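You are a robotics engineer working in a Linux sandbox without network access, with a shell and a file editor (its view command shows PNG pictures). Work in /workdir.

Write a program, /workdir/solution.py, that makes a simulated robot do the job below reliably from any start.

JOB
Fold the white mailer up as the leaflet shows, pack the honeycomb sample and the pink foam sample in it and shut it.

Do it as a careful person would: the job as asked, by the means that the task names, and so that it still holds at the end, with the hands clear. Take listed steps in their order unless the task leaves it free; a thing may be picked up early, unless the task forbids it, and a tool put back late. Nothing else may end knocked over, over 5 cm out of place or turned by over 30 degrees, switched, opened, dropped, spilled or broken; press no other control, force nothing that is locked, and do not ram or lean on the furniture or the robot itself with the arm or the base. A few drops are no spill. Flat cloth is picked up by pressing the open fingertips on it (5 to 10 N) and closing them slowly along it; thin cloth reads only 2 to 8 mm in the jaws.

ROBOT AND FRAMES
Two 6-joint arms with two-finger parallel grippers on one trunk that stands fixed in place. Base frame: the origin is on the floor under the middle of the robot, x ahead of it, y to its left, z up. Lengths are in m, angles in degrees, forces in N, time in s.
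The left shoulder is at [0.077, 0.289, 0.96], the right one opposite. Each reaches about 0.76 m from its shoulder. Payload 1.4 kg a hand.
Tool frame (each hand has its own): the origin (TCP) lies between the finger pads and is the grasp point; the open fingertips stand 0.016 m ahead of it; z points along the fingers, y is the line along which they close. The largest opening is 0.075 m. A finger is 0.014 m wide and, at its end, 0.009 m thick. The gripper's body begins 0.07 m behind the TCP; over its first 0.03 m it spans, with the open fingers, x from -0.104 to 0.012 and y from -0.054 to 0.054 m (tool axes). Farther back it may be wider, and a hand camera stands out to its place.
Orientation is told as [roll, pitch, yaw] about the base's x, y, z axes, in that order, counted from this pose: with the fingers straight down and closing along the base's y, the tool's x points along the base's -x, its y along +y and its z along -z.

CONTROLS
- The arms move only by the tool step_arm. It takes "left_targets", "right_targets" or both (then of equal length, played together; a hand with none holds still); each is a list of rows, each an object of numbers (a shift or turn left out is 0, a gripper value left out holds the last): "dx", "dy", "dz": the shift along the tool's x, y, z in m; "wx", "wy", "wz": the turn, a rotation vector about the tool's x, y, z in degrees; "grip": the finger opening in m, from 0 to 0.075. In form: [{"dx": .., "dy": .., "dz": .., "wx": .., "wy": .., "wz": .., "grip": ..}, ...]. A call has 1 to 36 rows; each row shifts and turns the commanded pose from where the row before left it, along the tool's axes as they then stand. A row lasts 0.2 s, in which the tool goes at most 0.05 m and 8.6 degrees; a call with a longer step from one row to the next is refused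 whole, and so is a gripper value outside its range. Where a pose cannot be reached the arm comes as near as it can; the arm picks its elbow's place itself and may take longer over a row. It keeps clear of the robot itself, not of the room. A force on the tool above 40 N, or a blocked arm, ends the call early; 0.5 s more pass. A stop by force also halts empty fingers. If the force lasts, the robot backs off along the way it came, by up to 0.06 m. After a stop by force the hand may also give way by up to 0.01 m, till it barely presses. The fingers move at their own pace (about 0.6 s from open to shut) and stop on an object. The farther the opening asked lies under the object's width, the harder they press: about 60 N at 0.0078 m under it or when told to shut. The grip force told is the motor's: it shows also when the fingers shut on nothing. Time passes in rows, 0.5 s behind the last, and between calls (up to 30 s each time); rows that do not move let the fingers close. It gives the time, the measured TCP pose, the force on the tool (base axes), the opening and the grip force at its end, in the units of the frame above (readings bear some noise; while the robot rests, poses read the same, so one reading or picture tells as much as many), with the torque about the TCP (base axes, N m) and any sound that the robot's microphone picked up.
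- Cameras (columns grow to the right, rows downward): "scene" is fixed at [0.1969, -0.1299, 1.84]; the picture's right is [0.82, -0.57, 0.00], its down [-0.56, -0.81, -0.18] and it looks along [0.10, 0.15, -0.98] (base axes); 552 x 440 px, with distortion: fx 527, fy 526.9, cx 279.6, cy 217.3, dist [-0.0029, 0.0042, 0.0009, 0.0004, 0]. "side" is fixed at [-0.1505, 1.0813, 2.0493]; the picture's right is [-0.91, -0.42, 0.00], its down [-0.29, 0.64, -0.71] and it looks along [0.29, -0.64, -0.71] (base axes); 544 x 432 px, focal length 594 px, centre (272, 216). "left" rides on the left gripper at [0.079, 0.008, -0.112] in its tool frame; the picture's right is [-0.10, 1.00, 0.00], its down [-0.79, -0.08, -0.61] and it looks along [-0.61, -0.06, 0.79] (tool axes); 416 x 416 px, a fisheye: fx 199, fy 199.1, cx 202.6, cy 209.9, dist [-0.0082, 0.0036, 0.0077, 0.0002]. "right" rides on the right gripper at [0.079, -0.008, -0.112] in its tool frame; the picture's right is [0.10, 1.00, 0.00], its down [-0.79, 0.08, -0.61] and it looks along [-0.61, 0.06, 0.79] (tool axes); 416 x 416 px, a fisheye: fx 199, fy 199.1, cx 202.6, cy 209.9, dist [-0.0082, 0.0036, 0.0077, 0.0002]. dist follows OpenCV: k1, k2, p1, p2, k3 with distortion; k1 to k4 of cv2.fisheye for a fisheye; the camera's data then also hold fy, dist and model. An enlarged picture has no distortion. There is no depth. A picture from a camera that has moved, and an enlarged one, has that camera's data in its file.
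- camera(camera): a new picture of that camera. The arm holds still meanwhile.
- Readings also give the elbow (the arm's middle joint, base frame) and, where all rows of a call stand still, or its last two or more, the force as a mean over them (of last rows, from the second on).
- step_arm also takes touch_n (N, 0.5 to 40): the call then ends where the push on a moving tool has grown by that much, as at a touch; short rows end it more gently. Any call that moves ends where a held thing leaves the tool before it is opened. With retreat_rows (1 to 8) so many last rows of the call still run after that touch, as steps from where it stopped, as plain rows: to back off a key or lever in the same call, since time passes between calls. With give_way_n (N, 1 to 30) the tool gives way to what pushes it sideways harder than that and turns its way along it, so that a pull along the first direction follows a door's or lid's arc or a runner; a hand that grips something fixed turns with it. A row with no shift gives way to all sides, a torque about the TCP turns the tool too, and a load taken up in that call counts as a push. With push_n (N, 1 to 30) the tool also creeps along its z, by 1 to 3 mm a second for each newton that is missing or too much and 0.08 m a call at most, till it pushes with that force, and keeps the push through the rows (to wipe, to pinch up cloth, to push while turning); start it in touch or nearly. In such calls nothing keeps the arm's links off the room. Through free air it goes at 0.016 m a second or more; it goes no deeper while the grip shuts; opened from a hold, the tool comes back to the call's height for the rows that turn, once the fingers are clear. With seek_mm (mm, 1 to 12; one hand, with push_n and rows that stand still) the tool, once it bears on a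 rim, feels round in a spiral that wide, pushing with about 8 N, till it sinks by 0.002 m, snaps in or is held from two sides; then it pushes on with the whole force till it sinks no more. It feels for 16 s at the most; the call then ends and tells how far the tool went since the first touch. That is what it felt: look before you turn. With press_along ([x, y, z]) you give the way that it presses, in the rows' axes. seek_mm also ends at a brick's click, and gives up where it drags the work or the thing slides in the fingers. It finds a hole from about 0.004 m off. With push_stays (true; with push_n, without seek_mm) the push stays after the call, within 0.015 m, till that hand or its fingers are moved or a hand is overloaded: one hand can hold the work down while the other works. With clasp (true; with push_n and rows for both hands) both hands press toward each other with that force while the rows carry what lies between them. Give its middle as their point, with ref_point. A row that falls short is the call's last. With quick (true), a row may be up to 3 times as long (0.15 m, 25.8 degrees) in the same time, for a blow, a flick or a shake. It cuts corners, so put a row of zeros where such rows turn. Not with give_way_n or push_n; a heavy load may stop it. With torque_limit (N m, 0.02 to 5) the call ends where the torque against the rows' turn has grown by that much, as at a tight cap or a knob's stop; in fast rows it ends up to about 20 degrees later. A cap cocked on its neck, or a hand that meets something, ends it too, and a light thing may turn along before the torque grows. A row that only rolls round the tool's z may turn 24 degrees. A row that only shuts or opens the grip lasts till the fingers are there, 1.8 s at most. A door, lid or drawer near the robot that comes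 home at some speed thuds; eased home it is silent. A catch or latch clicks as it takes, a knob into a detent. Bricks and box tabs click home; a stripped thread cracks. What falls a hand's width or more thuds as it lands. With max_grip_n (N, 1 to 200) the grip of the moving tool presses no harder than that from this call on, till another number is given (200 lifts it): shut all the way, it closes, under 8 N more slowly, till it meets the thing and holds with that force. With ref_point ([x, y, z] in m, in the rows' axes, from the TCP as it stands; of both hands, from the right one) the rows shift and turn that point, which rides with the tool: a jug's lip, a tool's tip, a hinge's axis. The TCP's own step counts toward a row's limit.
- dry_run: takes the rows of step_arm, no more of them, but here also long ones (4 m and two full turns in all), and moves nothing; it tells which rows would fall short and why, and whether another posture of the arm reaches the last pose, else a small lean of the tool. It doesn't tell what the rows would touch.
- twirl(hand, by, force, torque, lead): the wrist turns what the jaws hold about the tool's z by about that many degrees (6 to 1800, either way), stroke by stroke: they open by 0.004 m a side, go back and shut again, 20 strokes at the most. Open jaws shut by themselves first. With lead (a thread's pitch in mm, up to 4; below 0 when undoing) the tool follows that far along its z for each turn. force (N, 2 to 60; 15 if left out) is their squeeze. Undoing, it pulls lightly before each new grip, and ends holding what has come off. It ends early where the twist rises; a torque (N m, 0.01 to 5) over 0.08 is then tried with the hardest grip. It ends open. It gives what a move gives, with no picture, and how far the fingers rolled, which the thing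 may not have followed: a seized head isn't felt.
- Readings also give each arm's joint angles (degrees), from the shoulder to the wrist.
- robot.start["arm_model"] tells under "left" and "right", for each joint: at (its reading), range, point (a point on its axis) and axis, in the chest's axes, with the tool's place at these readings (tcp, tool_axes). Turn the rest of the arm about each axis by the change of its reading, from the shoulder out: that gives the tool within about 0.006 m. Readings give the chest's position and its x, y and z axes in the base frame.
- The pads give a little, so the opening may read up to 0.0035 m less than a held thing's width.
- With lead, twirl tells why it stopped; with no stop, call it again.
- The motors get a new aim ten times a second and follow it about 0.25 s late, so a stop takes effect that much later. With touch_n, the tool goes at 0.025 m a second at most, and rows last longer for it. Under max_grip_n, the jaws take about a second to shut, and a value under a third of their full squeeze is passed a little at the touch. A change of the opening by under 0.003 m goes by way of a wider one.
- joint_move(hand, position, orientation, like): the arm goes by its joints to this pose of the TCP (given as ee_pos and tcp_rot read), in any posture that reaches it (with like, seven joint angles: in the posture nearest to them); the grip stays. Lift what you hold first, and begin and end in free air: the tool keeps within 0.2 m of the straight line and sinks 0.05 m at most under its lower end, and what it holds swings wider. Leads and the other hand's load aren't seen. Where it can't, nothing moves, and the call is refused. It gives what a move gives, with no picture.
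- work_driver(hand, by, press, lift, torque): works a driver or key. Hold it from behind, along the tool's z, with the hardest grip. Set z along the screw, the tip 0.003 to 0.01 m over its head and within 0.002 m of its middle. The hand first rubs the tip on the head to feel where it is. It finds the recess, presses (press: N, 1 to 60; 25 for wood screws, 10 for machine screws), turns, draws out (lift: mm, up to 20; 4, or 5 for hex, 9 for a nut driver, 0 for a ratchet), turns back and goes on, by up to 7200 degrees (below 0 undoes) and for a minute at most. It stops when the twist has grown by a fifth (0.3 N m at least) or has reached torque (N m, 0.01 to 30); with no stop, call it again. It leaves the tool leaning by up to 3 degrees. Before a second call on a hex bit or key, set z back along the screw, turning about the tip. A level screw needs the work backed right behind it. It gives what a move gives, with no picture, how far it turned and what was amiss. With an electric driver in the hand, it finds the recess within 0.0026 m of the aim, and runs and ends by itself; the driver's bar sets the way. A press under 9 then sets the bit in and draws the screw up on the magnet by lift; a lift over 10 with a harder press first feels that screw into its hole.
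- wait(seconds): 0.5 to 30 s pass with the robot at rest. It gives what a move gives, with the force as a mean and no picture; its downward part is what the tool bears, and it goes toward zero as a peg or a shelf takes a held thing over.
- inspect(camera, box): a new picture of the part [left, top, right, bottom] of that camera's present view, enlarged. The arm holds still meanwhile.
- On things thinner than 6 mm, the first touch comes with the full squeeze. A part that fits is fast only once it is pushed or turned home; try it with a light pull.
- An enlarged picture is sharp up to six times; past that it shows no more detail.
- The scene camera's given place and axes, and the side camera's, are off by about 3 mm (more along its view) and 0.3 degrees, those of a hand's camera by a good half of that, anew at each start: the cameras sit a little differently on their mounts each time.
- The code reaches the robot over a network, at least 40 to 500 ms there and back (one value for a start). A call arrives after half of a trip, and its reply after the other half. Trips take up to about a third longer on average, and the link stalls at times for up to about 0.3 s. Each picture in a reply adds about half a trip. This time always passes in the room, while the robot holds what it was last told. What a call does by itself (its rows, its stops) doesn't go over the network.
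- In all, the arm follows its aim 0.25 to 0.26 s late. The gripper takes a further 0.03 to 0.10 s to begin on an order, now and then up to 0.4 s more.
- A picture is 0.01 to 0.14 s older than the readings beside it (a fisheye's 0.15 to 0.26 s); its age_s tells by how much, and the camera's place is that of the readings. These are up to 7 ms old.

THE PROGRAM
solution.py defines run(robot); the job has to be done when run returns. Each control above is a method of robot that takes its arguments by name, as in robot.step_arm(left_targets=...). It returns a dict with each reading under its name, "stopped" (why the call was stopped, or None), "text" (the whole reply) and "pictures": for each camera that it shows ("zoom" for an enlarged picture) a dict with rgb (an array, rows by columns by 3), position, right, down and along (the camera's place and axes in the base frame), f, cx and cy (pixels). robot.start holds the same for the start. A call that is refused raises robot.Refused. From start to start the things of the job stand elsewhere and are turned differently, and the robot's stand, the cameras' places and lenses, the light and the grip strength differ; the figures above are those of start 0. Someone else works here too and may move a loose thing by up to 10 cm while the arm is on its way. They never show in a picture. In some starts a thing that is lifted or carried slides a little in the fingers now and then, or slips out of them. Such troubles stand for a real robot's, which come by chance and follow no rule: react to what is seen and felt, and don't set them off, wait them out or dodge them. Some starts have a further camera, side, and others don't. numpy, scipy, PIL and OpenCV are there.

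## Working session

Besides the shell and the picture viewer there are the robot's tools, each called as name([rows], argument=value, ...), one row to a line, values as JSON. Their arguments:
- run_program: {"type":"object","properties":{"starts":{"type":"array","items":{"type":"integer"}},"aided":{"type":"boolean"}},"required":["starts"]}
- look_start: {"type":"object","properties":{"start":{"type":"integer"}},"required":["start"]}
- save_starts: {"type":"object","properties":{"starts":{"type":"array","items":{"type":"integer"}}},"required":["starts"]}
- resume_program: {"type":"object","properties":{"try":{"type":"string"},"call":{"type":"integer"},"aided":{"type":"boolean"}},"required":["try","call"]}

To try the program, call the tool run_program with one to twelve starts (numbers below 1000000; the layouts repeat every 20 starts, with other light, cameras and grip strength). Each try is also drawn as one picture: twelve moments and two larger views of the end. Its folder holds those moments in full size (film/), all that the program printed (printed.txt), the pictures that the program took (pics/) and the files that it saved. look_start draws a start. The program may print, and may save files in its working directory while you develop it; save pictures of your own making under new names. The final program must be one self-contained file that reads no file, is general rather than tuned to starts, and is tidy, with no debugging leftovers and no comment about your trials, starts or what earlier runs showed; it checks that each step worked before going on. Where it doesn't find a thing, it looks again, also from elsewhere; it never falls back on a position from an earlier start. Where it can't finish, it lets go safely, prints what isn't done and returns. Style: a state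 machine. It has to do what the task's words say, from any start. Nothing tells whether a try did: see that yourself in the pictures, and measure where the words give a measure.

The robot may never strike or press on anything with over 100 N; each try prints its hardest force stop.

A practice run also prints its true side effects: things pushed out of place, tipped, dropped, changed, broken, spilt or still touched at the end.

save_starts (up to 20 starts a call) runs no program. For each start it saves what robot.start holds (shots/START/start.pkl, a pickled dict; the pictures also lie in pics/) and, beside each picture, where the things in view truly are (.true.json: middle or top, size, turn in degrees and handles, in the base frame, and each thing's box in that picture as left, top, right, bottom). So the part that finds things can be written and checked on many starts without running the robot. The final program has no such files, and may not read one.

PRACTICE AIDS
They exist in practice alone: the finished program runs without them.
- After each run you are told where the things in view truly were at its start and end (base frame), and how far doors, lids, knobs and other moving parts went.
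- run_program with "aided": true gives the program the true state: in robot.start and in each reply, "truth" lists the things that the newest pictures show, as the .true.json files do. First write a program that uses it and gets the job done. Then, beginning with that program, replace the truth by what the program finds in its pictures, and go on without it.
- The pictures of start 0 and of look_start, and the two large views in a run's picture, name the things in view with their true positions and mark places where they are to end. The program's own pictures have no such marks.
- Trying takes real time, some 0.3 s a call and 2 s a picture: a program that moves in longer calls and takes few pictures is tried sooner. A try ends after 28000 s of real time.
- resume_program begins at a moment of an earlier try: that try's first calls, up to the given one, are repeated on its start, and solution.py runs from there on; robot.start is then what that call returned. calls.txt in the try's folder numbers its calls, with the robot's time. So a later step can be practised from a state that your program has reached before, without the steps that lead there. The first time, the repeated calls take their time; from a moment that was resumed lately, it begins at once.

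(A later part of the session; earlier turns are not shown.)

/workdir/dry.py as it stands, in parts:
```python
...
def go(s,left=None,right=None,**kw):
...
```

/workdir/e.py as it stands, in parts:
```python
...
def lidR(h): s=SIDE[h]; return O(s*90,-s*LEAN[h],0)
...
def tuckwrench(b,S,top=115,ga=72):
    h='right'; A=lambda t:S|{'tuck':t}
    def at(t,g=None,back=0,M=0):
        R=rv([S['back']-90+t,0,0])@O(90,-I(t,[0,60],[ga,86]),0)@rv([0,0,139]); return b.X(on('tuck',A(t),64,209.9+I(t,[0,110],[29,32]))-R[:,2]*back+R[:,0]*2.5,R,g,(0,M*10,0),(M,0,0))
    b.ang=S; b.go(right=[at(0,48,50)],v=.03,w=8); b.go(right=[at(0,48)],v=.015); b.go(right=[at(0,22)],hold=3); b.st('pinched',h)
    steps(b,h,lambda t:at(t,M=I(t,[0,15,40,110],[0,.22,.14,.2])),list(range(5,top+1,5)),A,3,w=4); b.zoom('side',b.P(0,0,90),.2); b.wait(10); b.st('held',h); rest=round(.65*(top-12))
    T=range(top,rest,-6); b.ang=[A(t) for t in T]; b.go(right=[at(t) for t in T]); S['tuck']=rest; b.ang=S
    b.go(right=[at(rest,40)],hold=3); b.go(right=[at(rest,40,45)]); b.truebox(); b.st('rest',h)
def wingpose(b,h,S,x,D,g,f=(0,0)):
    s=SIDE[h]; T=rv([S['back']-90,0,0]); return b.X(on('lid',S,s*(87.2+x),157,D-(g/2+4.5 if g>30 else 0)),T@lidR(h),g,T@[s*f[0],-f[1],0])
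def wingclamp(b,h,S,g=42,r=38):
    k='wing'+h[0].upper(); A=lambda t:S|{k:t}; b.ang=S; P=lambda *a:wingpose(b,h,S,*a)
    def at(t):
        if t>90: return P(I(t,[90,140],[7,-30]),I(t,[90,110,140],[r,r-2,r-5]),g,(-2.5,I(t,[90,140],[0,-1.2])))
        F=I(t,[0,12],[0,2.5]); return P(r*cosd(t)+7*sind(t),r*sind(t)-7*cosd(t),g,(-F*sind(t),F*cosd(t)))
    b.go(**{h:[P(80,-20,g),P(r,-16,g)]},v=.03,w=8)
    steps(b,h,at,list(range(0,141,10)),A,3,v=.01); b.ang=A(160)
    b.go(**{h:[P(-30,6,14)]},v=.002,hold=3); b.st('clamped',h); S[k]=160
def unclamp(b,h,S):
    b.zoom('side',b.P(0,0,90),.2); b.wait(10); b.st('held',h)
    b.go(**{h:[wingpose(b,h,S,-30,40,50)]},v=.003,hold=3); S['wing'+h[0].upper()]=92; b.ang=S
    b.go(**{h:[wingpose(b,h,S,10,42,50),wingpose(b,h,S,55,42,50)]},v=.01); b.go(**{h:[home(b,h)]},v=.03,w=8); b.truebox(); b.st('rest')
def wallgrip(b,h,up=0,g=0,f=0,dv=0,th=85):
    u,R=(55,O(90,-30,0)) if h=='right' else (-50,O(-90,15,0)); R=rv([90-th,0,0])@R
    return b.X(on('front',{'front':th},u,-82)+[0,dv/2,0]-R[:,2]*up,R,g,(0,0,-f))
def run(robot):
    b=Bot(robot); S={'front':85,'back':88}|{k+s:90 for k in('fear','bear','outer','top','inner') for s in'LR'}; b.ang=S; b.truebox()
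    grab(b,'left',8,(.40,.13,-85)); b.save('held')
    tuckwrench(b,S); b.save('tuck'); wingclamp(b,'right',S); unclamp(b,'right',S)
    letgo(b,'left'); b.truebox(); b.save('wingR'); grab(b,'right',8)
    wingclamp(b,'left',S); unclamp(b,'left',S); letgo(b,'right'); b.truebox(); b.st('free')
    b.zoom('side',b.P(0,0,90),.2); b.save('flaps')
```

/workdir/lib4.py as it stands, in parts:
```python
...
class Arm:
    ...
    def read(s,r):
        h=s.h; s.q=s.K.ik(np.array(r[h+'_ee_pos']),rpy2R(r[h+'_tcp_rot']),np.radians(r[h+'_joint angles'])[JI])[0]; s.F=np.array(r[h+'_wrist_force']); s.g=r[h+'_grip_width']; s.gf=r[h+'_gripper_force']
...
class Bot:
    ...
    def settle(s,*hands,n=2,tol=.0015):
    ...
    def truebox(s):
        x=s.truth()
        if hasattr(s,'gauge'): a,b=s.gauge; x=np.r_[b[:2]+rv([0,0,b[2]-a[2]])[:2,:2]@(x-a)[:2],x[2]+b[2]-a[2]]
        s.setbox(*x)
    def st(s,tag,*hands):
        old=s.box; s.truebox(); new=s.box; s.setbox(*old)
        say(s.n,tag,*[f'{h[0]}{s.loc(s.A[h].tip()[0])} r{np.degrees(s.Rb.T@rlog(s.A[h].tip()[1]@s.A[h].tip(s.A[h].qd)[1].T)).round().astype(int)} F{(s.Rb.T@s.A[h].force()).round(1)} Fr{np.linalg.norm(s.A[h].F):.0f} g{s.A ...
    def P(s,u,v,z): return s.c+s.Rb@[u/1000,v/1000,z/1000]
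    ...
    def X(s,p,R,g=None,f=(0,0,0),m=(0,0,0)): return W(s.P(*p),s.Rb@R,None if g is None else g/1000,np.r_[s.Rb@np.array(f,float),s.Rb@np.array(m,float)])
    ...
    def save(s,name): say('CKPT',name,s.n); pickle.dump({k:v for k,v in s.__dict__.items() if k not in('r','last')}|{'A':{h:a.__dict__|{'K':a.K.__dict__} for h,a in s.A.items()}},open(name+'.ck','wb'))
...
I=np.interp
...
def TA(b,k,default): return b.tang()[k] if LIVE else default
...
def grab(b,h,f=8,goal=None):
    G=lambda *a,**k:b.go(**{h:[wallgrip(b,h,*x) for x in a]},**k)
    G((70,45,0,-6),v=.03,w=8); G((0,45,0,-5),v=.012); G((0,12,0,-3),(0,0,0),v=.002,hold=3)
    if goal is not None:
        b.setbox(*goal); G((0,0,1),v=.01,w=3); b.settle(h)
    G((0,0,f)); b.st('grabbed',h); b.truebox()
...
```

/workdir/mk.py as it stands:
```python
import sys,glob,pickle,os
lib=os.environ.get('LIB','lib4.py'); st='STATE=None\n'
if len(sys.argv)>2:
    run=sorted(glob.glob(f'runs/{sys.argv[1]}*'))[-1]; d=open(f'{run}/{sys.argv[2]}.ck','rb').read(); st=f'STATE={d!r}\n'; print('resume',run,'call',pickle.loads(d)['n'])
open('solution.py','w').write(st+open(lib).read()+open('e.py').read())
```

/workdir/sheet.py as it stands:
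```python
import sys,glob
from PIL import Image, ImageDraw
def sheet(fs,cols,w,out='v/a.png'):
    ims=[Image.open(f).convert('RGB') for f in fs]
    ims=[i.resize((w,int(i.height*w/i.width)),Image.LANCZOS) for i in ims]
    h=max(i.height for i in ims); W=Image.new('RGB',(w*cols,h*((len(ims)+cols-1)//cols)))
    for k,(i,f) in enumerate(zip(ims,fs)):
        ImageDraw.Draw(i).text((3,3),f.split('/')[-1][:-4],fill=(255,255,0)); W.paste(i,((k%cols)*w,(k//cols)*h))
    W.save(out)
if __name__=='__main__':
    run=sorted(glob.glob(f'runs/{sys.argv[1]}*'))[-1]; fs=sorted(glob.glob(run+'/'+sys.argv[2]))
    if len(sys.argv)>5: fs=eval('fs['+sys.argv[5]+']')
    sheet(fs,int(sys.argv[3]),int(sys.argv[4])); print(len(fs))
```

resume_program(try="050_start19", call=243, aided=true)

```text
start 19: the program ran to its end; ended at 787 s after 63 calls; force stops 0; side effects: none; picture: runs/053_start19/film.png
truly, at the start (base frame, m): white mailer middle [0.319, 0.122, 0.741], turned -91.0 degrees; honeycomb sample middle [0.42, -0.144, 0.749], turned 72.0 degrees; white mailer inside top [0.323, 0.122, 0.743], turned -91.0 degrees; pink foam sample middle [0.605, -0.082, 0.748], turned 38.0 degrees; white mailer front wall middle [0.238, 0.123, 0.741], turned to -0.0 degrees (shut 90.0, open 0.0); white mailer back wall middle [0.4, 0.121, 0.741], turned to -0.0 degrees (shut 90.0, open 0.0); white mailer left outer wall middle [0.32, 0.25, 0.741], turned to -0.0 degrees (shut 90.0, open 0.0); white mailer left front ear middle [0.241, 0.24, 0.741], turned to -0.0 degrees (shut 90.0, open 0.0); white mailer right outer wall middle [0.318, -0.006, 0.741], turned to -0.0 degrees (shut 90.0, open 0.0); white mailer left back ear middle [0.4, 0.238, 0.741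], turned to 0.0 degrees (shut 90.0, open 0.0); white mailer right front ear middle [0.238, 0.005, 0.741], turned to -0.0 degrees (shut 90.0, open 0.0); white mailer left wall top middle [0.321, 0.283, 0.741], turned to -0.0 degrees (shut 90.0, open 0.0); white mailer right back ear middle [0.397, 0.004, 0.741], turned to 0.0 degrees (shut 90.0, open 0.0); white mailer right wall top middle [0.317, -0.039, 0.741], turned to -0.0 degrees (shut 90.0, open 0.0); white mailer lid middle [0.48, 0.12, 0.741], turned to -0.0 degrees (shut 90.0, open 0.0); white mailer left inner wall middle [0.321, 0.315, 0.741], turned to -0.0 degrees (shut 90.0, open 0.0)
truly, at the end (base frame, m): white mailer middle [0.405, 0.123, 0.741], turned -87.0 degrees; honeycomb sample middle [0.42, -0.144, 0.749], turned 72.0 degrees; white mailer inside top [0.409, 0.123, 0.743], turned -87.0 degrees; pink foam sample middle [0.605, -0.082, 0.748], turned 38.0 degrees; white mailer right lid wing middle [0.452, 0.028, 0.852], turned to 60.9 degrees (shut 90.0, open 0.0); white mailer right wall top middle [0.411, 0.027, 0.801], turned to 77.2 degrees (shut 90.0, open 0.0); white mailer left lid wing middle [0.442, 0.223, 0.852], turned to 59.7 degrees (shut 90.0, open 0.0); white mailer left wall top middle [0.4, 0.218, 0.801], turned to 80.3 degrees (shut 90.0, open 0.0); white mailer right outer wall middle [0.411, 0.024, 0.771], turned to 89.6 degrees (shut 90.0, open 0.0); white mailer right front ear middle [0.381, 0.026, 0.77], turned to 89.4 degrees (shut 90.0, open 0.0); white mailer right inner wall middle [0.41, 0.031, 0.773], turned to 101.9 degrees (shut 90.0, open 0.0); white mailer left outer wall middle [0.4, 0.221, 0.771], turned to 89.6 degrees (shut 90.0, open 0.0); white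 mailer left front ear middle [0.37, 0.216, 0.77], turned to 89.4 degrees (shut 90.0, open 0.0); white mailer left inner wall middle [0.4, 0.214, 0.773], turned to 98.9 degrees (shut 90.0, open 0.0); white mailer left back ear middle [0.431, 0.219, 0.771], turned to 89.4 degrees (shut 90.0, open 0.0); white mailer tuck flap middle [0.449, 0.125, 0.915], turned to 58.7 degrees (shut 90.0, open 0.0)
truly, parts that move: white mailer front wall turns from 90 (shut) to 0 (open) degrees: -0 at the start, -0 to 87.8 on the way, 87.7 at the end; white mailer back wall turns from 90 (shut) to 0 (open) degrees: -0 at the start, -0 to 87.6 on the way, 85.5 at the end; white mailer left outer wall turns from 90 (shut) to 0 (open) degrees: -0 at the start, -0 to 89.6 on the way, 89.6 at the end; white mailer left front ear turns from 90 (shut) to 0 (open) degrees: -0 at the start, -0 to 89.4 on the way, 89.4 at the end; white mailer right outer wall turns from 90 (shut) to 0 (open) degrees: -0 at the start, -0 to 89.7 on the way, 89.6 at the end; white mailer left back ear turns from 90 (shut) to 0 (open) degrees: 0 at the start, 0 to 89.4 on the way, 89.4 at the end; white mailer right front ear turns from 90 (shut) to 0 (open) degrees: -0 at the start, -0 to 89.4 on the way, 89.4 at the end; white mailer left wall top turns from 90 (shut) to 0 (open) degrees: -0 at the start, -0 to 80.3 on the way, 80.3 at the end
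```

```bash
cd /workdir; ./lg 'fear|bear|outer|top|inner'; python sheet.py 053 'pics/*zoom.png' 3 520
```

```text
252 grabbed l[-51.5 -55.6 30.2] F[0.2 0.6 5.6] Fr7 g2.2/54 front=85 back=88 | box [-0.4 -0.3] 0.3 1
CKPT held 252
255 pinched r[63.7 56.9 192.9] F[-0.1 0.3 0.1] Fr6 g21.6/0 front=85 back=88 | box [-0.3 0.1] -0.0 
256 15 r[65.7 56.4 187.4] F[0.4 -1.1 -0.4] Fr4 g22.3/1 front=85 back=88 tuck=5 | box [-0.5 0.4] 0.4 
257 30 r[66.4 43.6 185.1] F[1. -1.4 -0.3] Fr2 g22.1/2 front=85 back=88 lid=5 tuck=13 | box [-0.7 0.6] 0.4 
258 45 r[66.2 36.2 182.5] F[0.9 -1.3 -0. ] Fr3 g22.8/7 front=85 back=88 lid=7 tuck=24 | box [-1.2 1.4] 1.0 
259 60 r[66. 31.7 178.7] F[0.9 -1.4 0.3] Fr6 g22.5/6 front=84 back=88 lid=7 tuck=40 | box [-1.8 1.9] 1.3 
260 75 r[65.9 31.4 173.9] F[1.2 -1.4 1.2] Fr2 g22.5/5 front=84 back=87 lid=5 tuck=59 | box [-1.9 1.9] 1.3 
261 90 r[66.1 29.7 166.6] F[1.3 -1.7 1.7] Fr2 g22.4/5 front=84 back=87 lid=4 tuck=75 | box [-1.9 1.9] 1.3 
262 105 r[65.9 31.5 158.2] F[1.4 -2. 1. ] Fr4 g22.4/5 front=84 back=87 lid=3 tuck=92 | box [-2. 1.9] 1.3 
263 115 r[66.1 34.8 153.5] F[1.4 -1.8 0.9] Fr3 g22.4/4 front=84 back=87 lid=2 tuck=104 wingR=-7 | box [-2. 1.8] 1.3 
265 held r[66.3 35.5 153. ] F[1.1 -1.4 1. ] Fr3 g22.2/3 front=84 back=87 lid=2 tuck=105 wingR=-7 | box [-2.1 2. ] 1.3 
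 ! 266 ['stopped in row 5 (right hand): the held thing left the tool; ']
266 STOP l[-52.4 -53.8 30.3] F[0.1 0.9 5.1] Fr2 g2.2/55 r[67. 33.3 157.4] F[-8.1 12.4 -0.1] Fr1 g22.2/2 front=84 back=87 lid=3 tuck=97 wingR=-3 | box [-2.2 1.9] 1.3 
 jm left None 691.1
 jm right None 691.9
268 again l[-51.9 -54.7 30.2] F[0.2 0.7 5.4] Fr4 g2.2/55 r[66.6 32.3 158.2] F[-7.9 11.8 -0.7] Fr3 g21.9/2 front=84 back=87 lid=3 tuck=96 wingR=-3 | box [-2.2 2.1] 1.4 
271 rest r[112.9 18.4 170.3] F[0.7 -0.1 1.3] Fr4 g39.7/0 front=84 back=87 tuck=59 | box [0. 0.] 0.0 
CKPT tuck 271
273 20 r[135.7 64.2 95.4] F[3.4 1. 0. ] Fr7 g41.7/0 front=85 back=87 tuck=59 wingR=25 | box [-2.4 -0. ] 1.0 
274 50 r[117.2 44.4 97.2] F[1.2 0.7 -1.6] Fr6 g41.7/0 front=85 back=87 tuck=59 wingR=59 | box [-2.4 -0.1] 0.9 
275 80 r[97.3 38.7 99.4] F[1.4 -0. -0.7] Fr6 g41.7/0 front=85 back=87 tuck=59 wingR=84 | box [-2.4 -0.1] 0.9 
276 110 r[85. 42.3 100.6] F[3.5 -0.6 0. ] Fr7 g41.7/0 front=85 back=87 lid=-2 tuck=59 wingR=98 | box [-2.6 0.4] 1.2 
277 140 r[71.7 58.5 104.1] F[6. -0.5 1.2] Fr9 g41.9/1 front=85 back=87 lid=-3 tuck=59 wingR=109 | box [-6.5 3.3] 3.6 
278 clamped r[72.7 63.7 105.9] F[3.8 1. 1. ] Fr5 g14.4/3 front=85 back=87 tuck=59 wingR=128 | box [-7.6 2.3] 3.6 
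280 held r[72.7 63.5 105.8] F[3.9 0.8 1. ] Fr6 g14.4/2 front=85 back=87 tuck=59 wingR=128 | box [-7.7 2.1] 3.5 
283 rest front=85 back=84 tuck=59 wingR=61 | box [0. 0.] 0.0 
CKPT wingR 286
290 grabbed r[57.4 -57.1 28.4] F[0.3 -0.3 8.3] Fr9 g2.5/55 front=86 back=84 tuck=59 wingR=61 | box [-1.6 -2.9] -0.1 
292 20 l[-137.7 67.2 100.2] F[-4.8 1.5 3. ] Fr6 g41.6/0 front=87 back=84 wingL=27 tuck=59 wingR=61 | box [5.7 3.3] -1.9 
293 50 l[-116.1 43.6 101.8] F[-1.3 0.2 -1.5] Fr4 g41.6/0 front=87 back=84 wingL=65 tuck=59 wingR=61 | box [5.3 2.7] -1.6 
294 80 l[-97.8 39.3 104.1] F[-1.6 0.1 -0.5] Fr5 g41.6/0 front=87 back=84 wingL=87 tuck=59 wingR=61 | box [5.2 2.3] -1.3 
295 110 l[-84.8 46.5 104.7] F[-4.7 -0.4 2.7] Fr8 g41.5/0 front=87 back=84 wingL=97 tuck=59 wingR=61 | box [8.8 5.8] -3.2 
296 140 l[-74.6 56.6 104.5] F[-7.6 -0.6 4. ] Fr10 g41.5/0 front=88 back=84 wingL=102 tuck=59 wingR=61 | box [14.8 10.5] -5.5 
297 clamped l[-78.7 61.1 103.7] F[-5.8 0.6 2.9] Fr7 g13.9/1 front=88 back=84 wingL=103 tuck=59 wingR=61 | box [14.7 9.3] -5.2 
299 held l[-78.4 60.8 103.8] F[-5.7 0.5 2.8] Fr7 g13.9/1 front=88 back=84 wingL=103 tuck=59 wingR=61 | box [15.3 8.8] -4.9 
302 rest front=88 back=86 wingL=60 tuck=59 wingR=61 | box [0. 0.] 0.0 1
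305 free front=88 back=86 wingL=60 tuck=59 wingR=61 | box [0. 0.] 0.0 
CKPT flaps 306
5
```

View /workdir/v/a.png

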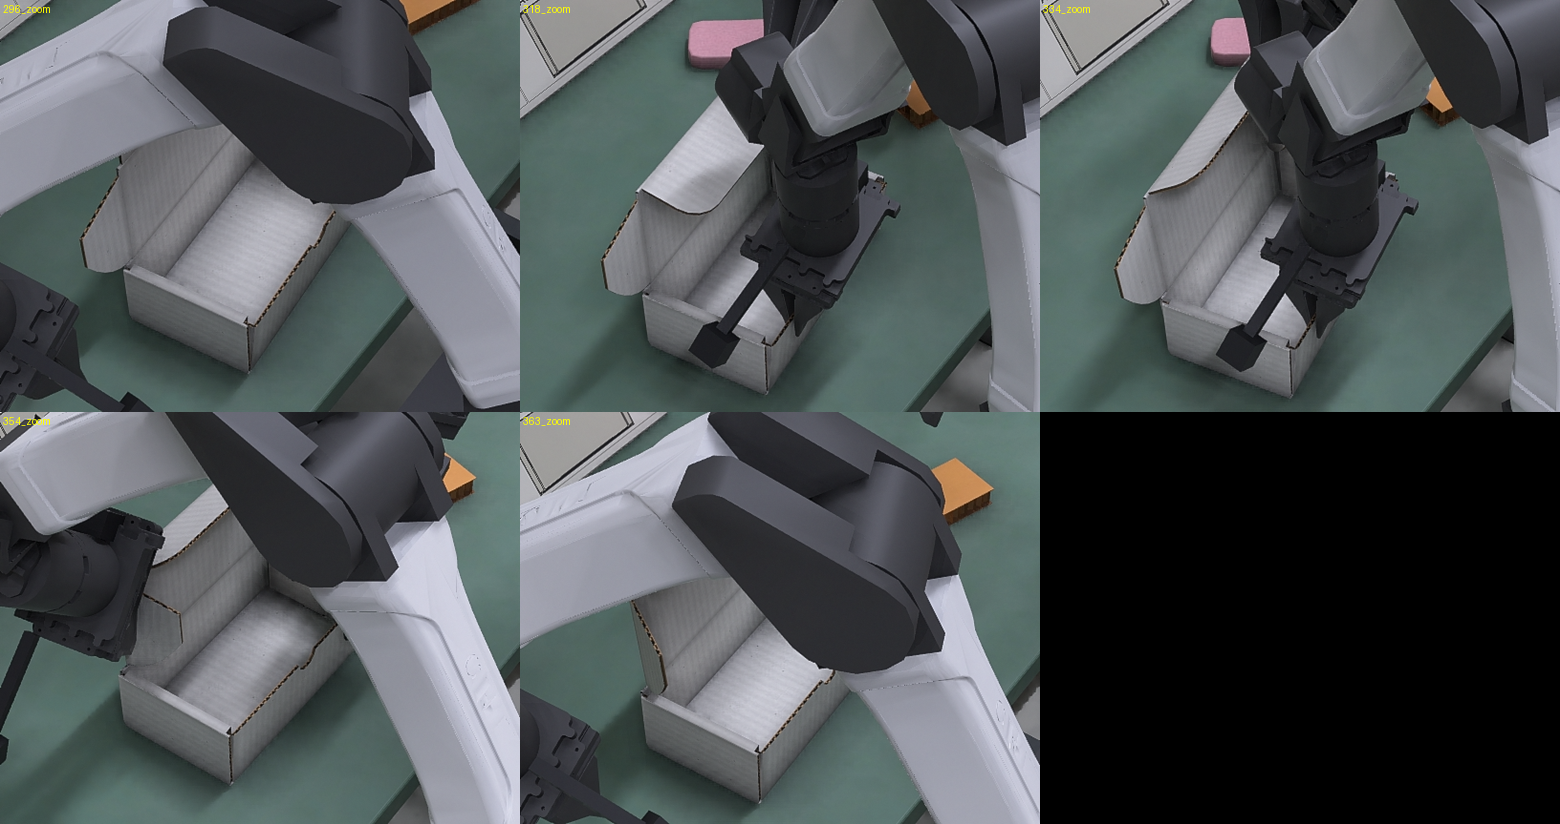

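```bash
cd /workdir; grep -E '^(27[3-9]|28[0-3]|29[2-9]) ' runs/053_start19/log.txt | cut -c1-90; cat runs/053_start19/calls.txt | tail -40 | cut -c1-120
```

```text
273 20 r[135.7  64.2  95.4] r[-3 -2 -1] F[3.4 1.  0. ] Fr7 g41.7/0 front=85 back=87 outerL
274 50 r[117.2  44.4  97.2] r[-3 -1  0] F[ 1.2  0.7 -1.6] Fr6 g41.7/0 front=85 back=87 out
275 80 r[97.3 38.7 99.4] r[-1  0  1] F[ 1.4 -0.  -0.7] Fr6 g41.7/0 front=85 back=87 outerL
276 110 r[ 85.   42.3 100.6] r[-1 -1 -1] F[ 3.5 -0.6  0. ] Fr7 g41.7/0 front=85 back=87 ou
277 140 r[ 71.7  58.5 104.1] r[ 1 -2 -2] F[ 6.  -0.5  1.2] Fr9 g41.9/1 front=85 back=87 ou
278 clamped r[ 72.7  63.7 105.9] r[ 1 -2 -3] F[3.8 1.  1. ] Fr5 g14.4/3 front=85 back=87 o
280 held r[ 72.7  63.5 105.8] r[ 1 -2 -3] F[3.9 0.8 1. ] Fr6 g14.4/2 front=85 back=87 oute
283 rest front=85 back=84 outerL=90 fearL=89 outerR=90 bearL=89 fearR=89 topL=80 bearR=89 
292 20 l[-137.7   67.2  100.2] r[-2  1  1] F[-4.8  1.5  3. ] Fr6 g41.6/0 front=87 back=84 
293 50 l[-116.1   43.6  101.8] r[-3  0  0] F[-1.3  0.2 -1.5] Fr4 g41.6/0 front=87 back=84 
294 80 l[-97.8  39.3 104.1] r[-1 -1  0] F[-1.6  0.1 -0.5] Fr5 g41.6/0 front=87 back=84 out
295 110 l[-84.8  46.5 104.7] r[0 0 1] F[-4.7 -0.4  2.7] Fr8 g41.5/0 front=87 back=84 outer
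296 140 l[-74.6  56.6 104.5] r[1 2 2] F[-7.6 -0.6  4. ] Fr10 g41.5/0 front=88 back=84 oute
297 clamped l[-78.7  61.1 103.7] r[2 4 2] F[-5.8  0.6  2.9] Fr7 g13.9/1 front=88 back=84 o
299 held l[-78.4  60.8 103.8] r[1 4 2] F[-5.7  0.5  2.8] Fr7 g13.9/1 front=88 back=84 oute
267 691.1 s joint_move
268 691.9 s joint_move
269 695.1 s step_arm
270 696.7 s step_arm
271 698.3 s step_arm
272 702.0 s step_arm
273 703.6 s step_arm
274 705.2 s step_arm
275 706.8 s step_arm
276 708.4 s step_arm
277 710.0 s step_arm
278 711.4 s step_arm
279 711.5 s inspect
280 722.2 s wait
281 723.8 s step_arm
282 726.6 s step_arm
283 730.5 s step_arm
284 732.3 s step_arm
285 734.1 s step_arm
286 737.7 s step_arm
287 741.4 s step_arm
288 743.6 s step_arm
289 745.2 s step_arm
290 746.8 s step_arm
291 750.9 s step_arm
292 752.5 s step_arm
293 754.1 s step_arm
294 755.8 s step_arm
295 757.4 s step_arm
296 759.0 s step_arm
297 760.4 s step_arm
298 760.5 s inspect
299 771.1 s wait
300 772.7 s step_arm
301 775.6 s step_arm
302 779.2 s step_arm
303 781.0 s step_arm
304 782.8 s step_arm
305 786.4 s step_arm
306 786.5 s inspect
```

```bash
cd /workdir
python - <<'E'
s=open('e.py').read()
s=s.replace("S,g=42,r=38","S,g=64,r=38").replace("F=I(t,[0,12],[0,2.5]);","F=I(t,[0,12,30,90],[0,2.2,1.5,2]);")
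s=s.replace("P(r,-16,g)]},v=.03,w=8)","P(r,-16,g)]},v=.03,w=8); b.settle(h)").replace("(-2.5,I(t,[90,140],[0,-1.2]))","(-2.5,I(t,[90,140],[0,-1.8]))")
s=s.replace("wingpose(b,h,S,-30,40,50)]},v=.003,hold=3);","wingpose(b,h,S,-30,38,64)]},v=.003,hold=3); b.st('opened',h);").replace("wingpose(b,h,S,10,42,50),wingpose(b,h,S,55,42,50)]},v=.01);","wingpose(b,h,S,10,40,64),wingpose(b,h,S,55,40,64)]},v=.01); b.st('out',h);")
s=s.replace("""    grab(b,'left',8,(.40,.13,-85)); b.save('held')
    tuckwrench(b,S); b.save('tuck'); wingclamp""","""    S['tuck']=59; S['back']=87; wingclamp""").replace("grab(b,'right',8)\n","grab(b,'right',8); S['back']=TA(b,'back',85)\n")
open('e.py','w').write(s)
E
python dry.py 053 tuck | cut -c1-200;  python mk.py 053 tuck
```

```text
335 {'r': '58..66 37..40 34..34 -64..-63'} r.shank/wingR=-1@0 
335 {'r': '69..74 31..35 34..34 -62..-61'} r.shank/wingR=2@0 
335 {'l': '75..80 65..67 44..44 -93..-92'} l.shank/wingL=-1@0 
335 {'l': '83..87 61..64 44..44 -92..-91'} l.shank/wingL=1@0 
335 {'l': '93..93 50..52 43..43 -82..-79'} l.shank/wingL=1@1 l.shank/tuck=-1@1 
27 {'l': '95..95 49..49 43..43 -78..-78'} l.shank/tuck=-1@0 
resume runs/053_start19 call 271
```

resume_program(try="053_start19", call=271, aided=true)

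```text
start 19: the program ran to its end; ended at 795 s after 41 calls; force stops 0; side effects: none; picture: runs/054_start19/film.png
truly, at the start (base frame, m): white mailer middle [0.319, 0.122, 0.741], turned -91.0 degrees; honeycomb sample middle [0.42, -0.144, 0.749], turned 72.0 degrees; white mailer inside top [0.323, 0.122, 0.743], turned -91.0 degrees; pink foam sample middle [0.605, -0.082, 0.748], turned 38.0 degrees; white mailer front wall middle [0.238, 0.123, 0.741], turned to -0.0 degrees (shut 90.0, open 0.0); white mailer back wall middle [0.4, 0.121, 0.741], turned to -0.0 degrees (shut 90.0, open 0.0); white mailer left outer wall middle [0.32, 0.25, 0.741], turned to -0.0 degrees (shut 90.0, open 0.0); white mailer left front ear middle [0.241, 0.24, 0.741], turned to -0.0 degrees (shut 90.0, open 0.0); white mailer right outer wall middle [0.318, -0.006, 0.741], turned to -0.0 degrees (shut 90.0, open 0.0); white mailer left back ear middle [0.4, 0.238, 0.741], turned to 0.0 degrees (shut 90.0, open 0.0); white mailer right front ear middle [0.238, 0.005, 0.741], turned to -0.0 degrees (shut 90.0, open 0.0); white mailer left wall top middle [0.321, 0.283, 0.741], turned to -0.0 degrees (shut 90.0, open 0.0); white mailer right back ear middle [0.397, 0.004, 0.741], turned to 0.0 degrees (shut 90.0, open 0.0); white mailer right wall top middle [0.317, -0.039, 0.741], turned to -0.0 degrees (shut 90.0, open 0.0); white mailer lid middle [0.48, 0.12, 0.741], turned to -0.0 degrees (shut 90.0, open 0.0); white mailer left inner wall middle [0.321, 0.315, 0.741], turned to -0.0 degrees (shut 90.0, open 0.0)
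truly, at the end (base frame, m): white mailer middle [0.384, 0.084, 0.741], turned -81.0 degrees; honeycomb sample middle [0.42, -0.144, 0.749], turned 72.0 degrees; white mailer inside top [0.388, 0.085, 0.743], turned -81.0 degrees; pink foam sample middle [0.605, -0.082, 0.748], turned 38.0 degrees; white mailer right lid wing middle [0.45, -0.015, 0.851], turned to 1.3 degrees (shut 90.0, open 0.0); white mailer right wall top middle [0.399, -0.01, 0.801], turned to 77.6 degrees (shut 90.0, open 0.0); white mailer right outer wall middle [0.4, -0.013, 0.771], turned to 89.7 degrees (shut 90.0, open 0.0); white mailer right inner wall middle [0.399, -0.006, 0.773], turned to 101.5 degrees (shut 90.0, open 0.0); white mailer right front ear middle [0.371, -0.014, 0.769], turned to 89.5 degrees (shut 90.0, open 0.0); white mailer tuck flap middle [0.414, 0.089, 0.918], turned to 47.2 degrees (shut 90.0, open 0.0); white mailer lid middle [0.434, 0.092, 0.85], turned to -0.2 degrees (shut 90.0, open 0.0); white mailer left lid wing middle [0.417, 0.199, 0.851], turned to 1.3 degrees (shut 90.0, open 0.0); white mailer left wall top middle [0.37, 0.178, 0.801], turned to 80.5 degrees (shut 90.0, open 0.0); white mailer back wall middle [0.435, 0.092, 0.771], turned to 90.9 degrees (shut 90.0, open 0.0); white mailer left outer wall middle [0.369, 0.182, 0.771], turned to 89.6 degrees (shut 90.0, open 0.0); white mailer front wall middle [0.334, 0.077, 0.771], turned to 90.6 degrees (shut 90.0, open 0.0)
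truly, parts that move: white mailer front wall turns from 90 (shut) to 0 (open) degrees: -0 at the start, -0 to 90.6 on the way, 90.6 at the end; white mailer back wall turns from 90 (shut) to 0 (open) degrees: -0 at the start, -0 to 91.3 on the way, 90.9 at the end; white mailer left outer wall turns from 90 (shut) to 0 (open) degrees: -0 at the start, -0 to 89.6 on the way, 89.6 at the end; white mailer left front ear turns from 90 (shut) to 0 (open) degrees: -0 at the start, -0 to 89.5 on the way, 89.5 at the end; white mailer right outer wall turns from 90 (shut) to 0 (open) degrees: -0 at the start, -0 to 89.7 on the way, 89.7 at the end; white mailer left back ear turns from 90 (shut) to 0 (open) degrees: 0 at the start, 0 to 89.5 on the way, 89.5 at the end; white mailer right front ear turns from 90 (shut) to 0 (open) degrees: -0 at the start, -0 to 89.5 on the way, 89.5 at the end; white mailer left wall top turns from 90 (shut) to 0 (open) degrees: -0 at the start, -0 to 80.5 on the way, 80.5 at the end
```

```bash
cd /workdir; ./lg 'fear|bear|outer|top|inner'; python sheet.py 054 'pics/*zoom.png' 3 520
```

```text
277 20 r[122.8 76.1 94.3] F[-0.5 0.5 -2.5] Fr5 g63.7/0 front=86 back=82 tuck=59 | box [-6. 1.2] 2.8 1
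278 50 r[112.8 61.8 98.6] F[0. 0.2 -1.7] Fr6 g63.7/0 front=86 back=82 tuck=59 | box [-5.6 0.8] 2.4 
279 80 r[93.6 53.3 102.4] F[0.1 -0. -0.8] Fr6 g63.7/0 front=86 back=82 tuck=59 | box [-5.5 0.4] 2.2 
280 110 r[70.6 60.5 113.7] F[0.4 -0. 0.4] Fr4 g63.7/0 front=86 back=82 tuck=59 | box [-5.3 0.2] 2.1 
281 140 r[50. 68.6 116.7] F[0.3 -0.2 -0.1] Fr6 g63.7/0 front=86 back=82 tuck=59 | box [-5.2 0. ] 2.0 
282 clamped r[51.8 67.3 123.5] F[-1.1 2.1 1.9] Fr7 g14.4/2 front=85 back=82 tuck=27 | box [-4.8 -1.4] 1.2 
284 held r[52.2 66.7 123.3] F[-1.2 2.2 1.8] Fr5 g14.2/2 front=85 back=82 tuck=27 | box [-4.6 -1.4] 1.2 
285 opened r[59.7 57.2 108.3] F[0.7 0.2 0.3] Fr6 g64.2/0 front=85 back=82 tuck=43 | box [-4.5 -1.6] 1.2 
286 out r[143.5 52. 100.9] F[0.3 -0.4 -0.3] Fr4 g64.2/0 front=85 back=82 tuck=43 | box [-4.5 -1.8] 0.9 
287 rest front=85 back=82 tuck=43 | box [0. 0.] 0.0 
CKPT wingR 290
294 grabbed r[57.8 -55.5 29.5] F[0.7 -0.4 8.8] Fr9 g2.7/55 front=85 back=82 tuck=43 | box [-1.9 -1. ] 0.1 
298 20 l[-125.1 89.4 98.8] F[-0.6 1.1 -0.4] Fr6 g64.0/0 front=86 back=87 wingL=10 tuck=43 | box [1. 0.1] -0.4 1
299 50 l[-117.9 77.5 101.6] F[-1.3 1.3 -0.6] Fr6 g64.0/0 front=88 back=91 wingL=12 tuck=43 | box [0.9 -1.2] -0.2 3
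300 80 l[-102.8 76.4 105.1] F[-2.1 1.9 -0.4] Fr6 g64.0/0 front=90 back=91 wingL=10 tuck=43 | box [1. -2.2] -0.3 4
301 110 l[-75.1 80. 108. ] F[-1.2 1.4 -0.3] Fr6 g64.0/0 front=90 back=91 lid=5 wingL=8 tuck=43 | box [0.9 -3.6] 0.1 5
302 140 l[-49.6 85.5 109.8] F[-0.4 0.7 -0.3] Fr3 g64.1/0 front=90 back=91 lid=4 wingL=2 tuck=46 | box [0.8 -5.1] 0.7 5
303 clamped l[-51.3 62.6 105.8] F[1.6 0.8 -0.1] Fr5 g14.3/0 front=90 back=91 lid=3 tuck=48 | box [0.8 -5. ] 0.7 4
305 held l[-51.4 62.1 106.1] F[1.6 0.8 -0.1] Fr4 g14.2/0 front=90 back=91 lid=3 tuck=48 | box [0.7 -5.1] 0.8 4
 ! 306 ['the right forearm leant on something, up to 5 N']
306 opened l[-56.1 74.4 108.8] F[0.2 1.4 0.5] Fr3 g64.2/0 front=91 back=91 lid=5 wingL=3 tuck=46 | box [-1.3 -9.5] 2.7 5
307 out l[-141.4 64.1 107.4] F[0.3 0.6 -0.2] Fr4 g64.3/0 front=91 back=91 lid=5 wingL=2 tuck=46 | box [-1.5 -8.1] 2.5 5
308 rest front=91 back=91 lid=4 tuck=46 | box [0. 0.] 0.0 5
311 free front=91 back=91 tuck=47 | box [0. 0.] 0.0 
CKPT flaps 312
3
```

```bash
cd /workdir; python - <<'E'
s=open('e.py').read()
s=s.replace("S,g=64,r=38","S,g=64,r=40").replace("[0,2.2,1.5,2]","[0,3.5,3,2.2]").replace("th=85):","th=91):")
s=s.replace("b.go(**{h:[P(80,-20,g),P(r,-16,g)]}","b.go(**{h:[P(85,0,g),P(85,-30,g),P(r,-30,g)]}").replace("; b.settle(h)\n","; b.settle(h); b.st('behind',h)\n")
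s=s.replace("S['back']=87; wingclamp","S['back']=91; S['front']=91; b.go(left=[wallgrip(b,'left',f=9)]); b.truebox(); b.go(right=[b.X((170,15,170),lidR('right'))]); wingclamp").replace("; S['back']=TA(b,'back',85)","")
open('e.py','w').write(s)
E
python dry.py 053 tuck | cut -c1-200;  python mk.py 053 tuck
```

```text
34 {'l': '124..124 26..26 77..77 -58..-58'} l.wrist/tuck=7@0 r.shank/wingR=1@0 
34 {'r': '92..92 36..36 33..33 -69..-69'} l.wrist/tuck=7@0 
22 {'r': '57..73 37..46 33..34 -73..-65'} l.wrist/tuck=7@0 
335 {'r': '69..75 28..32 35..35 -64..-63'} l.wrist/tuck=7@0 r.shank/wingR=-1@0 
335 {'r': '78..83 23..27 35..36 -63..-61'} l.wrist/tuck=7@0 r.shank/wingR=2@0 
335 {'r': '84..86 18..21 36..37 -60..-57'} l.wrist/tuck=7@0 
335 {'r': '85..87 16..17 37..38 -56..-54'} l.wrist/tuck=7@0 
335 {'r': '81..84 15..15 38..39 -53..-51'} l.wrist/tuck=7@0 
24 {'r': '84..84 13..13 40..40 -50..-50'} l.wrist/tuck=7@0 
27 {'r': '82..82 14..14 39..39 -50..-50'} l.wrist/tuck=7@0 
28 {'r': '87..89 17..23 35..37 -64..-56'} l.wrist/tuck=7@0 
28 {'r': '88..88 46..46 66..66 12..12'} l.wrist/tuck=7@0 
368 {'l': '124..124 26..26 77..77 -58..-58'} l.wrist/tuck=7@0 
368 {'l': '120..120 42..42 77..77 -61..-61'} l.body/tuck=6@0 
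362 {'r': '92..92 22..22 66..66 -47..-47'} r.body/tuck=6@0 r.body/wingR=4@0 
362 {'r': '91..91 22..22 66..66 -47..-47'} r.body/wingR=1@1 
362 {'r': '91..91 22..22 66..66 -47..-47'} r.body/wingR=1@0 
22 {'l': '74..85 60..69 44..44 -102..-93'} r.body/wingR=1@0 
335 {'l': '87..92 55..57 44..44 -93..-93'} l.shank/wingL=-1@0 r.body/wingR=1@0 
335 {'l': '95..99 51..54 44..44 -93..-92'} l.shank/wingL=1@0 r.body/wingR=1@0 
335 {'l': '101..104 47..50 43..44 -91..-88'} r.body/wingR=1@0 
335 {'l': '105..105 43..45 44..44 -86..-83'} r.body/wingR=1@0 
335 {'l': '105..105 39..41 44..44 -81..-78'} l.shank/wingL=3@0 r.body/wingR=1@0 l.shank/tuck=-1@1 
24 {'l': '107..107 38..38 44..44 -78..-78'} r.body/wingR=1@0 
27 {'l': '106..106 39..39 44..44 -78..-78'} l.shank/tuck=-1@0 r.body/wingR=1@0 
28 {'l': '101..105 46..54 44..44 -97..-87'} r.body/wingR=1@0 
28 {'l': '102..102 57..57 65..65 -16..-16'} r.body/wingR=1@0 
368 {'r': '91..91 22..22 66..66 -47..-47'} r.body/wingR=1@0 r.body/tuck=5@1 
resume runs/053_start19 call 271
```

resume_program(try="053_start19", call=271, aided=true)

```text
start 19: the program ran to its end; ended at 805 s after 46 calls; force stops 0; side effects: none; picture: runs/055_start19/film.png
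truly, at the start (base frame, m): white mailer middle [0.319, 0.122, 0.741], turned -91.0 degrees; honeycomb sample middle [0.42, -0.144, 0.749], turned 72.0 degrees; white mailer inside top [0.323, 0.122, 0.743], turned -91.0 degrees; pink foam sample middle [0.605, -0.082, 0.748], turned 38.0 degrees; white mailer front wall middle [0.238, 0.123, 0.741], turned to -0.0 degrees (shut 90.0, open 0.0); white mailer back wall middle [0.4, 0.121, 0.741], turned to -0.0 degrees (shut 90.0, open 0.0); white mailer left outer wall middle [0.32, 0.25, 0.741], turned to -0.0 degrees (shut 90.0, open 0.0); white mailer left front ear middle [0.241, 0.24, 0.741], turned to -0.0 degrees (shut 90.0, open 0.0); white mailer right outer wall middle [0.318, -0.006, 0.741], turned to -0.0 degrees (shut 90.0, open 0.0); white mailer left back ear middle [0.4, 0.238, 0.741], turned to 0.0 degrees (shut 90.0, open 0.0); white mailer right front ear middle [0.238, 0.005, 0.741], turned to -0.0 degrees (shut 90.0, open 0.0); white mailer left wall top middle [0.321, 0.283, 0.741], turned to -0.0 degrees (shut 90.0, open 0.0); white mailer right back ear middle [0.397, 0.004, 0.741], turned to 0.0 degrees (shut 90.0, open 0.0); white mailer right wall top middle [0.317, -0.039, 0.741], turned to -0.0 degrees (shut 90.0, open 0.0); white mailer lid middle [0.48, 0.12, 0.741], turned to -0.0 degrees (shut 90.0, open 0.0); white mailer left inner wall middle [0.321, 0.315, 0.741], turned to -0.0 degrees (shut 90.0, open 0.0)
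truly, at the end (base frame, m): white mailer middle [0.404, 0.139, 0.741], turned -82.0 degrees; honeycomb sample middle [0.42, -0.144, 0.749], turned 72.0 degrees; white mailer inside top [0.408, 0.139, 0.743], turned -82.0 degrees; pink foam sample middle [0.605, -0.082, 0.748], turned 38.0 degrees; white mailer right lid wing middle [0.475, 0.041, 0.851], turned to 21.9 degrees (shut 90.0, open 0.0); white mailer left lid wing middle [0.433, 0.234, 0.852], turned to 81.2 degrees (shut 90.0, open 0.0); white mailer left wall top middle [0.39, 0.233, 0.801], turned to 80.8 degrees (shut 90.0, open 0.0); white mailer right wall top middle [0.418, 0.044, 0.801], turned to 77.9 degrees (shut 90.0, open 0.0); white mailer left outer wall middle [0.389, 0.236, 0.771], turned to 89.6 degrees (shut 90.0, open 0.0); white mailer right outer wall middle [0.418, 0.041, 0.771], turned to 89.6 degrees (shut 90.0, open 0.0); white mailer left inner wall middle [0.39, 0.229, 0.773], turned to 98.4 degrees (shut 90.0, open 0.0); white mailer right inner wall middle [0.417, 0.048, 0.773], turned to 101.2 degrees (shut 90.0, open 0.0); white mailer left front ear middle [0.362, 0.229, 0.769], turned to 89.5 degrees (shut 90.0, open 0.0); white mailer left back ear middle [0.422, 0.237, 0.772], turned to 89.4 degrees (shut 90.0, open 0.0); white mailer right back ear middle [0.45, 0.049, 0.772], turned to 89.4 degrees (shut 90.0, open 0.0); white mailer tuck flap middle [0.461, 0.147, 0.922], turned to 34.8 degrees (shut 90.0, open 0.0)
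truly, parts that move: white mailer front wall turns from 90 (shut) to 0 (open) degrees: -0 at the start, -0 to 91.3 on the way, 90.8 at the end; white mailer back wall turns from 90 (shut) to 0 (open) degrees: -0 at the start, -0 to 87 on the way, 83.2 at the end; white mailer left outer wall turns from 90 (shut) to 0 (open) degrees: -0 at the start, -0 to 89.6 on the way, 89.6 at the end; white mailer left front ear turns from 90 (shut) to 0 (open) degrees: -0 at the start, -0 to 89.5 on the way, 89.5 at the end; white mailer right outer wall turns from 90 (shut) to 0 (open) degrees: -0 at the start, -0 to 89.7 on the way, 89.6 at the end; white mailer left back ear turns from 90 (shut) to 0 (open) degrees: 0 at the start, 0 to 89.5 on the way, 89.4 at the end; white mailer right front ear turns from 90 (shut) to 0 (open) degrees: -0 at the start, -0 to 89.5 on the way, 89.5 at the end; white mailer left wall top turns from 90 (shut) to 0 (open) degrees: -0 at the start, -0 to 80.8 on the way, 80.8 at the end
```

```bash
cd /workdir; ./lg 'fear|bear|outer|top|inner'; python sheet.py 055 'pics/*zoom.png' 3 520
```

```text
278 behind r[129.6 115.9 105.2] F[-0.1 -0. -0.2] Fr5 g63.5/0 front=91 back=83 tuck=67 | box [0.1 -0.2] -0.0 
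279 20 r[127.9 69.6 95.4] F[0.8 2.2 -1.6] Fr7 g63.5/0 front=91 back=83 tuck=67 wingR=48 | box [0.3 -1.1] -0.6 
280 50 r[111.4 47. 99.1] F[0.1 0.4 -1.7] Fr6 g63.7/0 front=91 back=83 tuck=67 wingR=21 | box [0.2 -1.1] -0.5 
281 80 r[92.3 41.1 104.6] F[-0. 0.1 -0. ] Fr5 g63.7/0 front=91 back=83 tuck=67 wingR=21 | box [0.2 -1.1] -0.5 
282 110 r[71.9 49. 112.8] F[0.1 0.1 -0.2] Fr3 g63.7/0 front=91 back=83 tuck=68 wingR=21 | box [0.3 -1. ] -0.5 
283 140 r[50.1 59.1 117.6] F[0.1 -0.1 -0.2] Fr5 g63.7/0 front=91 back=83 tuck=68 wingR=21 | box [0.3 -0.9] -0.4 
 ! 284 ['the left forearm leant on something, up to 10 N']
284 clamped r[50.8 63.5 120.6] F[-2.4 3.1 0.6] Fr9 g14.1/2 front=91 back=84 tuck=30 wingR=21 | box [0.5 -2. ] -0.9 
286 held r[51.3 63.4 120.6] F[-2.5 3.3 0.4] Fr9 g14.1/2 front=91 back=84 tuck=30 wingR=21 | box [0.6 -2.2] -1.2 
287 opened r[58.7 49.4 108.1] F[0. 0.4 0.2] Fr5 g63.7/0 front=91 back=84 tuck=41 wingR=21 | box [0.7 -1.6] -1.0 
288 out r[143.7 44.4 100.6] F[-0.4 0.5 -0.5] Fr5 g63.7/0 front=91 back=82 tuck=41 wingR=21 | box [0.6 -2. ] -0.9 
289 rest front=91 back=82 tuck=41 wingR=22 | box [0. 0.] 0.0 
CKPT wingR 292
296 grabbed r[57.6 -53.3 29.1] F[-0.1 0.1 7.3] Fr9 g2.3/55 front=91 back=82 tuck=46 wingR=22 | box [-1.4 -2.3] -0.0 
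299 behind l[-127.5 117.2 111.2] F[-0.6 -0.4 1. ] Fr3 g64.5/0 front=91 back=82 tuck=46 wingR=22 | box [0. -0.] 0.0 
300 20 l[-124.8 75.9 105. ] F[-0.6 3.1 0.1] Fr7 g64.1/0 front=91 back=85 wingL=38 tuck=46 wingR=22 | box [-1.4 -4. ] 2.3 
301 50 l[-115.1 54.8 105.1] F[-1.5 1.1 0.3] Fr6 g64.1/0 front=91 back=85 wingL=71 tuck=46 wingR=22 | box [-1.4 -4. ] 2.3 
302 80 l[-98.6 47.9 106.3] F[-1.9 0.4 0.5] Fr5 g64.4/0 front=91 back=85 lid=2 wingL=95 tuck=46 wingR=22 | box [-1.4 -3.8] 2.1 
303 110 l[-75.2 49.7 107.8] F[-1.1 -0. -0.7] Fr4 g64.4/0 front=91 back=85 wingL=123 tuck=46 wingR=22 | box [-1. -3.3] 1.8 
304 140 l[-51.6 53.3 108.4] F[-0.9 -1. -0.3] Fr1 g64.5/0 front=91 back=85 lid=-3 wingL=121 tuck=49 wingR=22 | box [-0.8 -1.4] 1.3 
 ! 305 ['stopped in row 7 (left hand): the held thing left the tool; ']
305 STOP l[-50.7 53.4 115.1] F[1.3 1.4 1. ] Fr1 g14.7/2 r[59. -48.6 31.3] F[0.5 0.1 8. ] Fr2 g2.3/55 front=91 back=86 wingL=168 tuck=23 wingR=22 | box [-0.6 -0.5] 1.8 
 jm left None 775.1
 jm right None 776.4
307 again l[-51.1 53.6 114.6] F[1.5 1.4 0.3] Fr3 g17.1/2 r[59.7 -49.5 29. ] F[0.3 0.2 7.7] Fr8 g2.3/55 front=91 back=86 wingL=166 tuck=26 wingR=22 | box [-0.7 -0.2] 1.8 
308 clamped l[-52.5 52.9 113.8] F[1.2 1.3 0. ] Fr4 g12.3/3 front=91 back=86 wingL=170 tuck=20 wingR=22 | box [-0.6 -0.6] 1.8 
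310 held l[-54.6 48.9 113.1] F[0.8 0.9 -0.3] Fr4 g7.5/17 front=91 back=86 lid=3 wingL=172 tuck=11 wingR=22 | box [-0.6 -0.9] 1.8 
311 opened l[-58. 45.4 106.1] F[-0. -0.1 -0.2] Fr3 g64.2/0 front=91 back=86 wingL=120 tuck=35 wingR=22 | box [-0.7 -0.1] 1.7 
312 out l[-141.9 45. 107.2] F[0.2 0.1 -0.3] Fr4 g64.1/0 front=91 back=83 wingL=81 tuck=35 wingR=22 | box [-0.6 -0.1] 1.7 
313 rest front=91 back=83 wingL=81 tuck=35 wingR=22 | box [0. 0.] 0.0 
316 free front=91 back=83 wingL=81 tuck=35 wingR=22 | box [0. 0.] 0.0 
CKPT flaps 317
3
```

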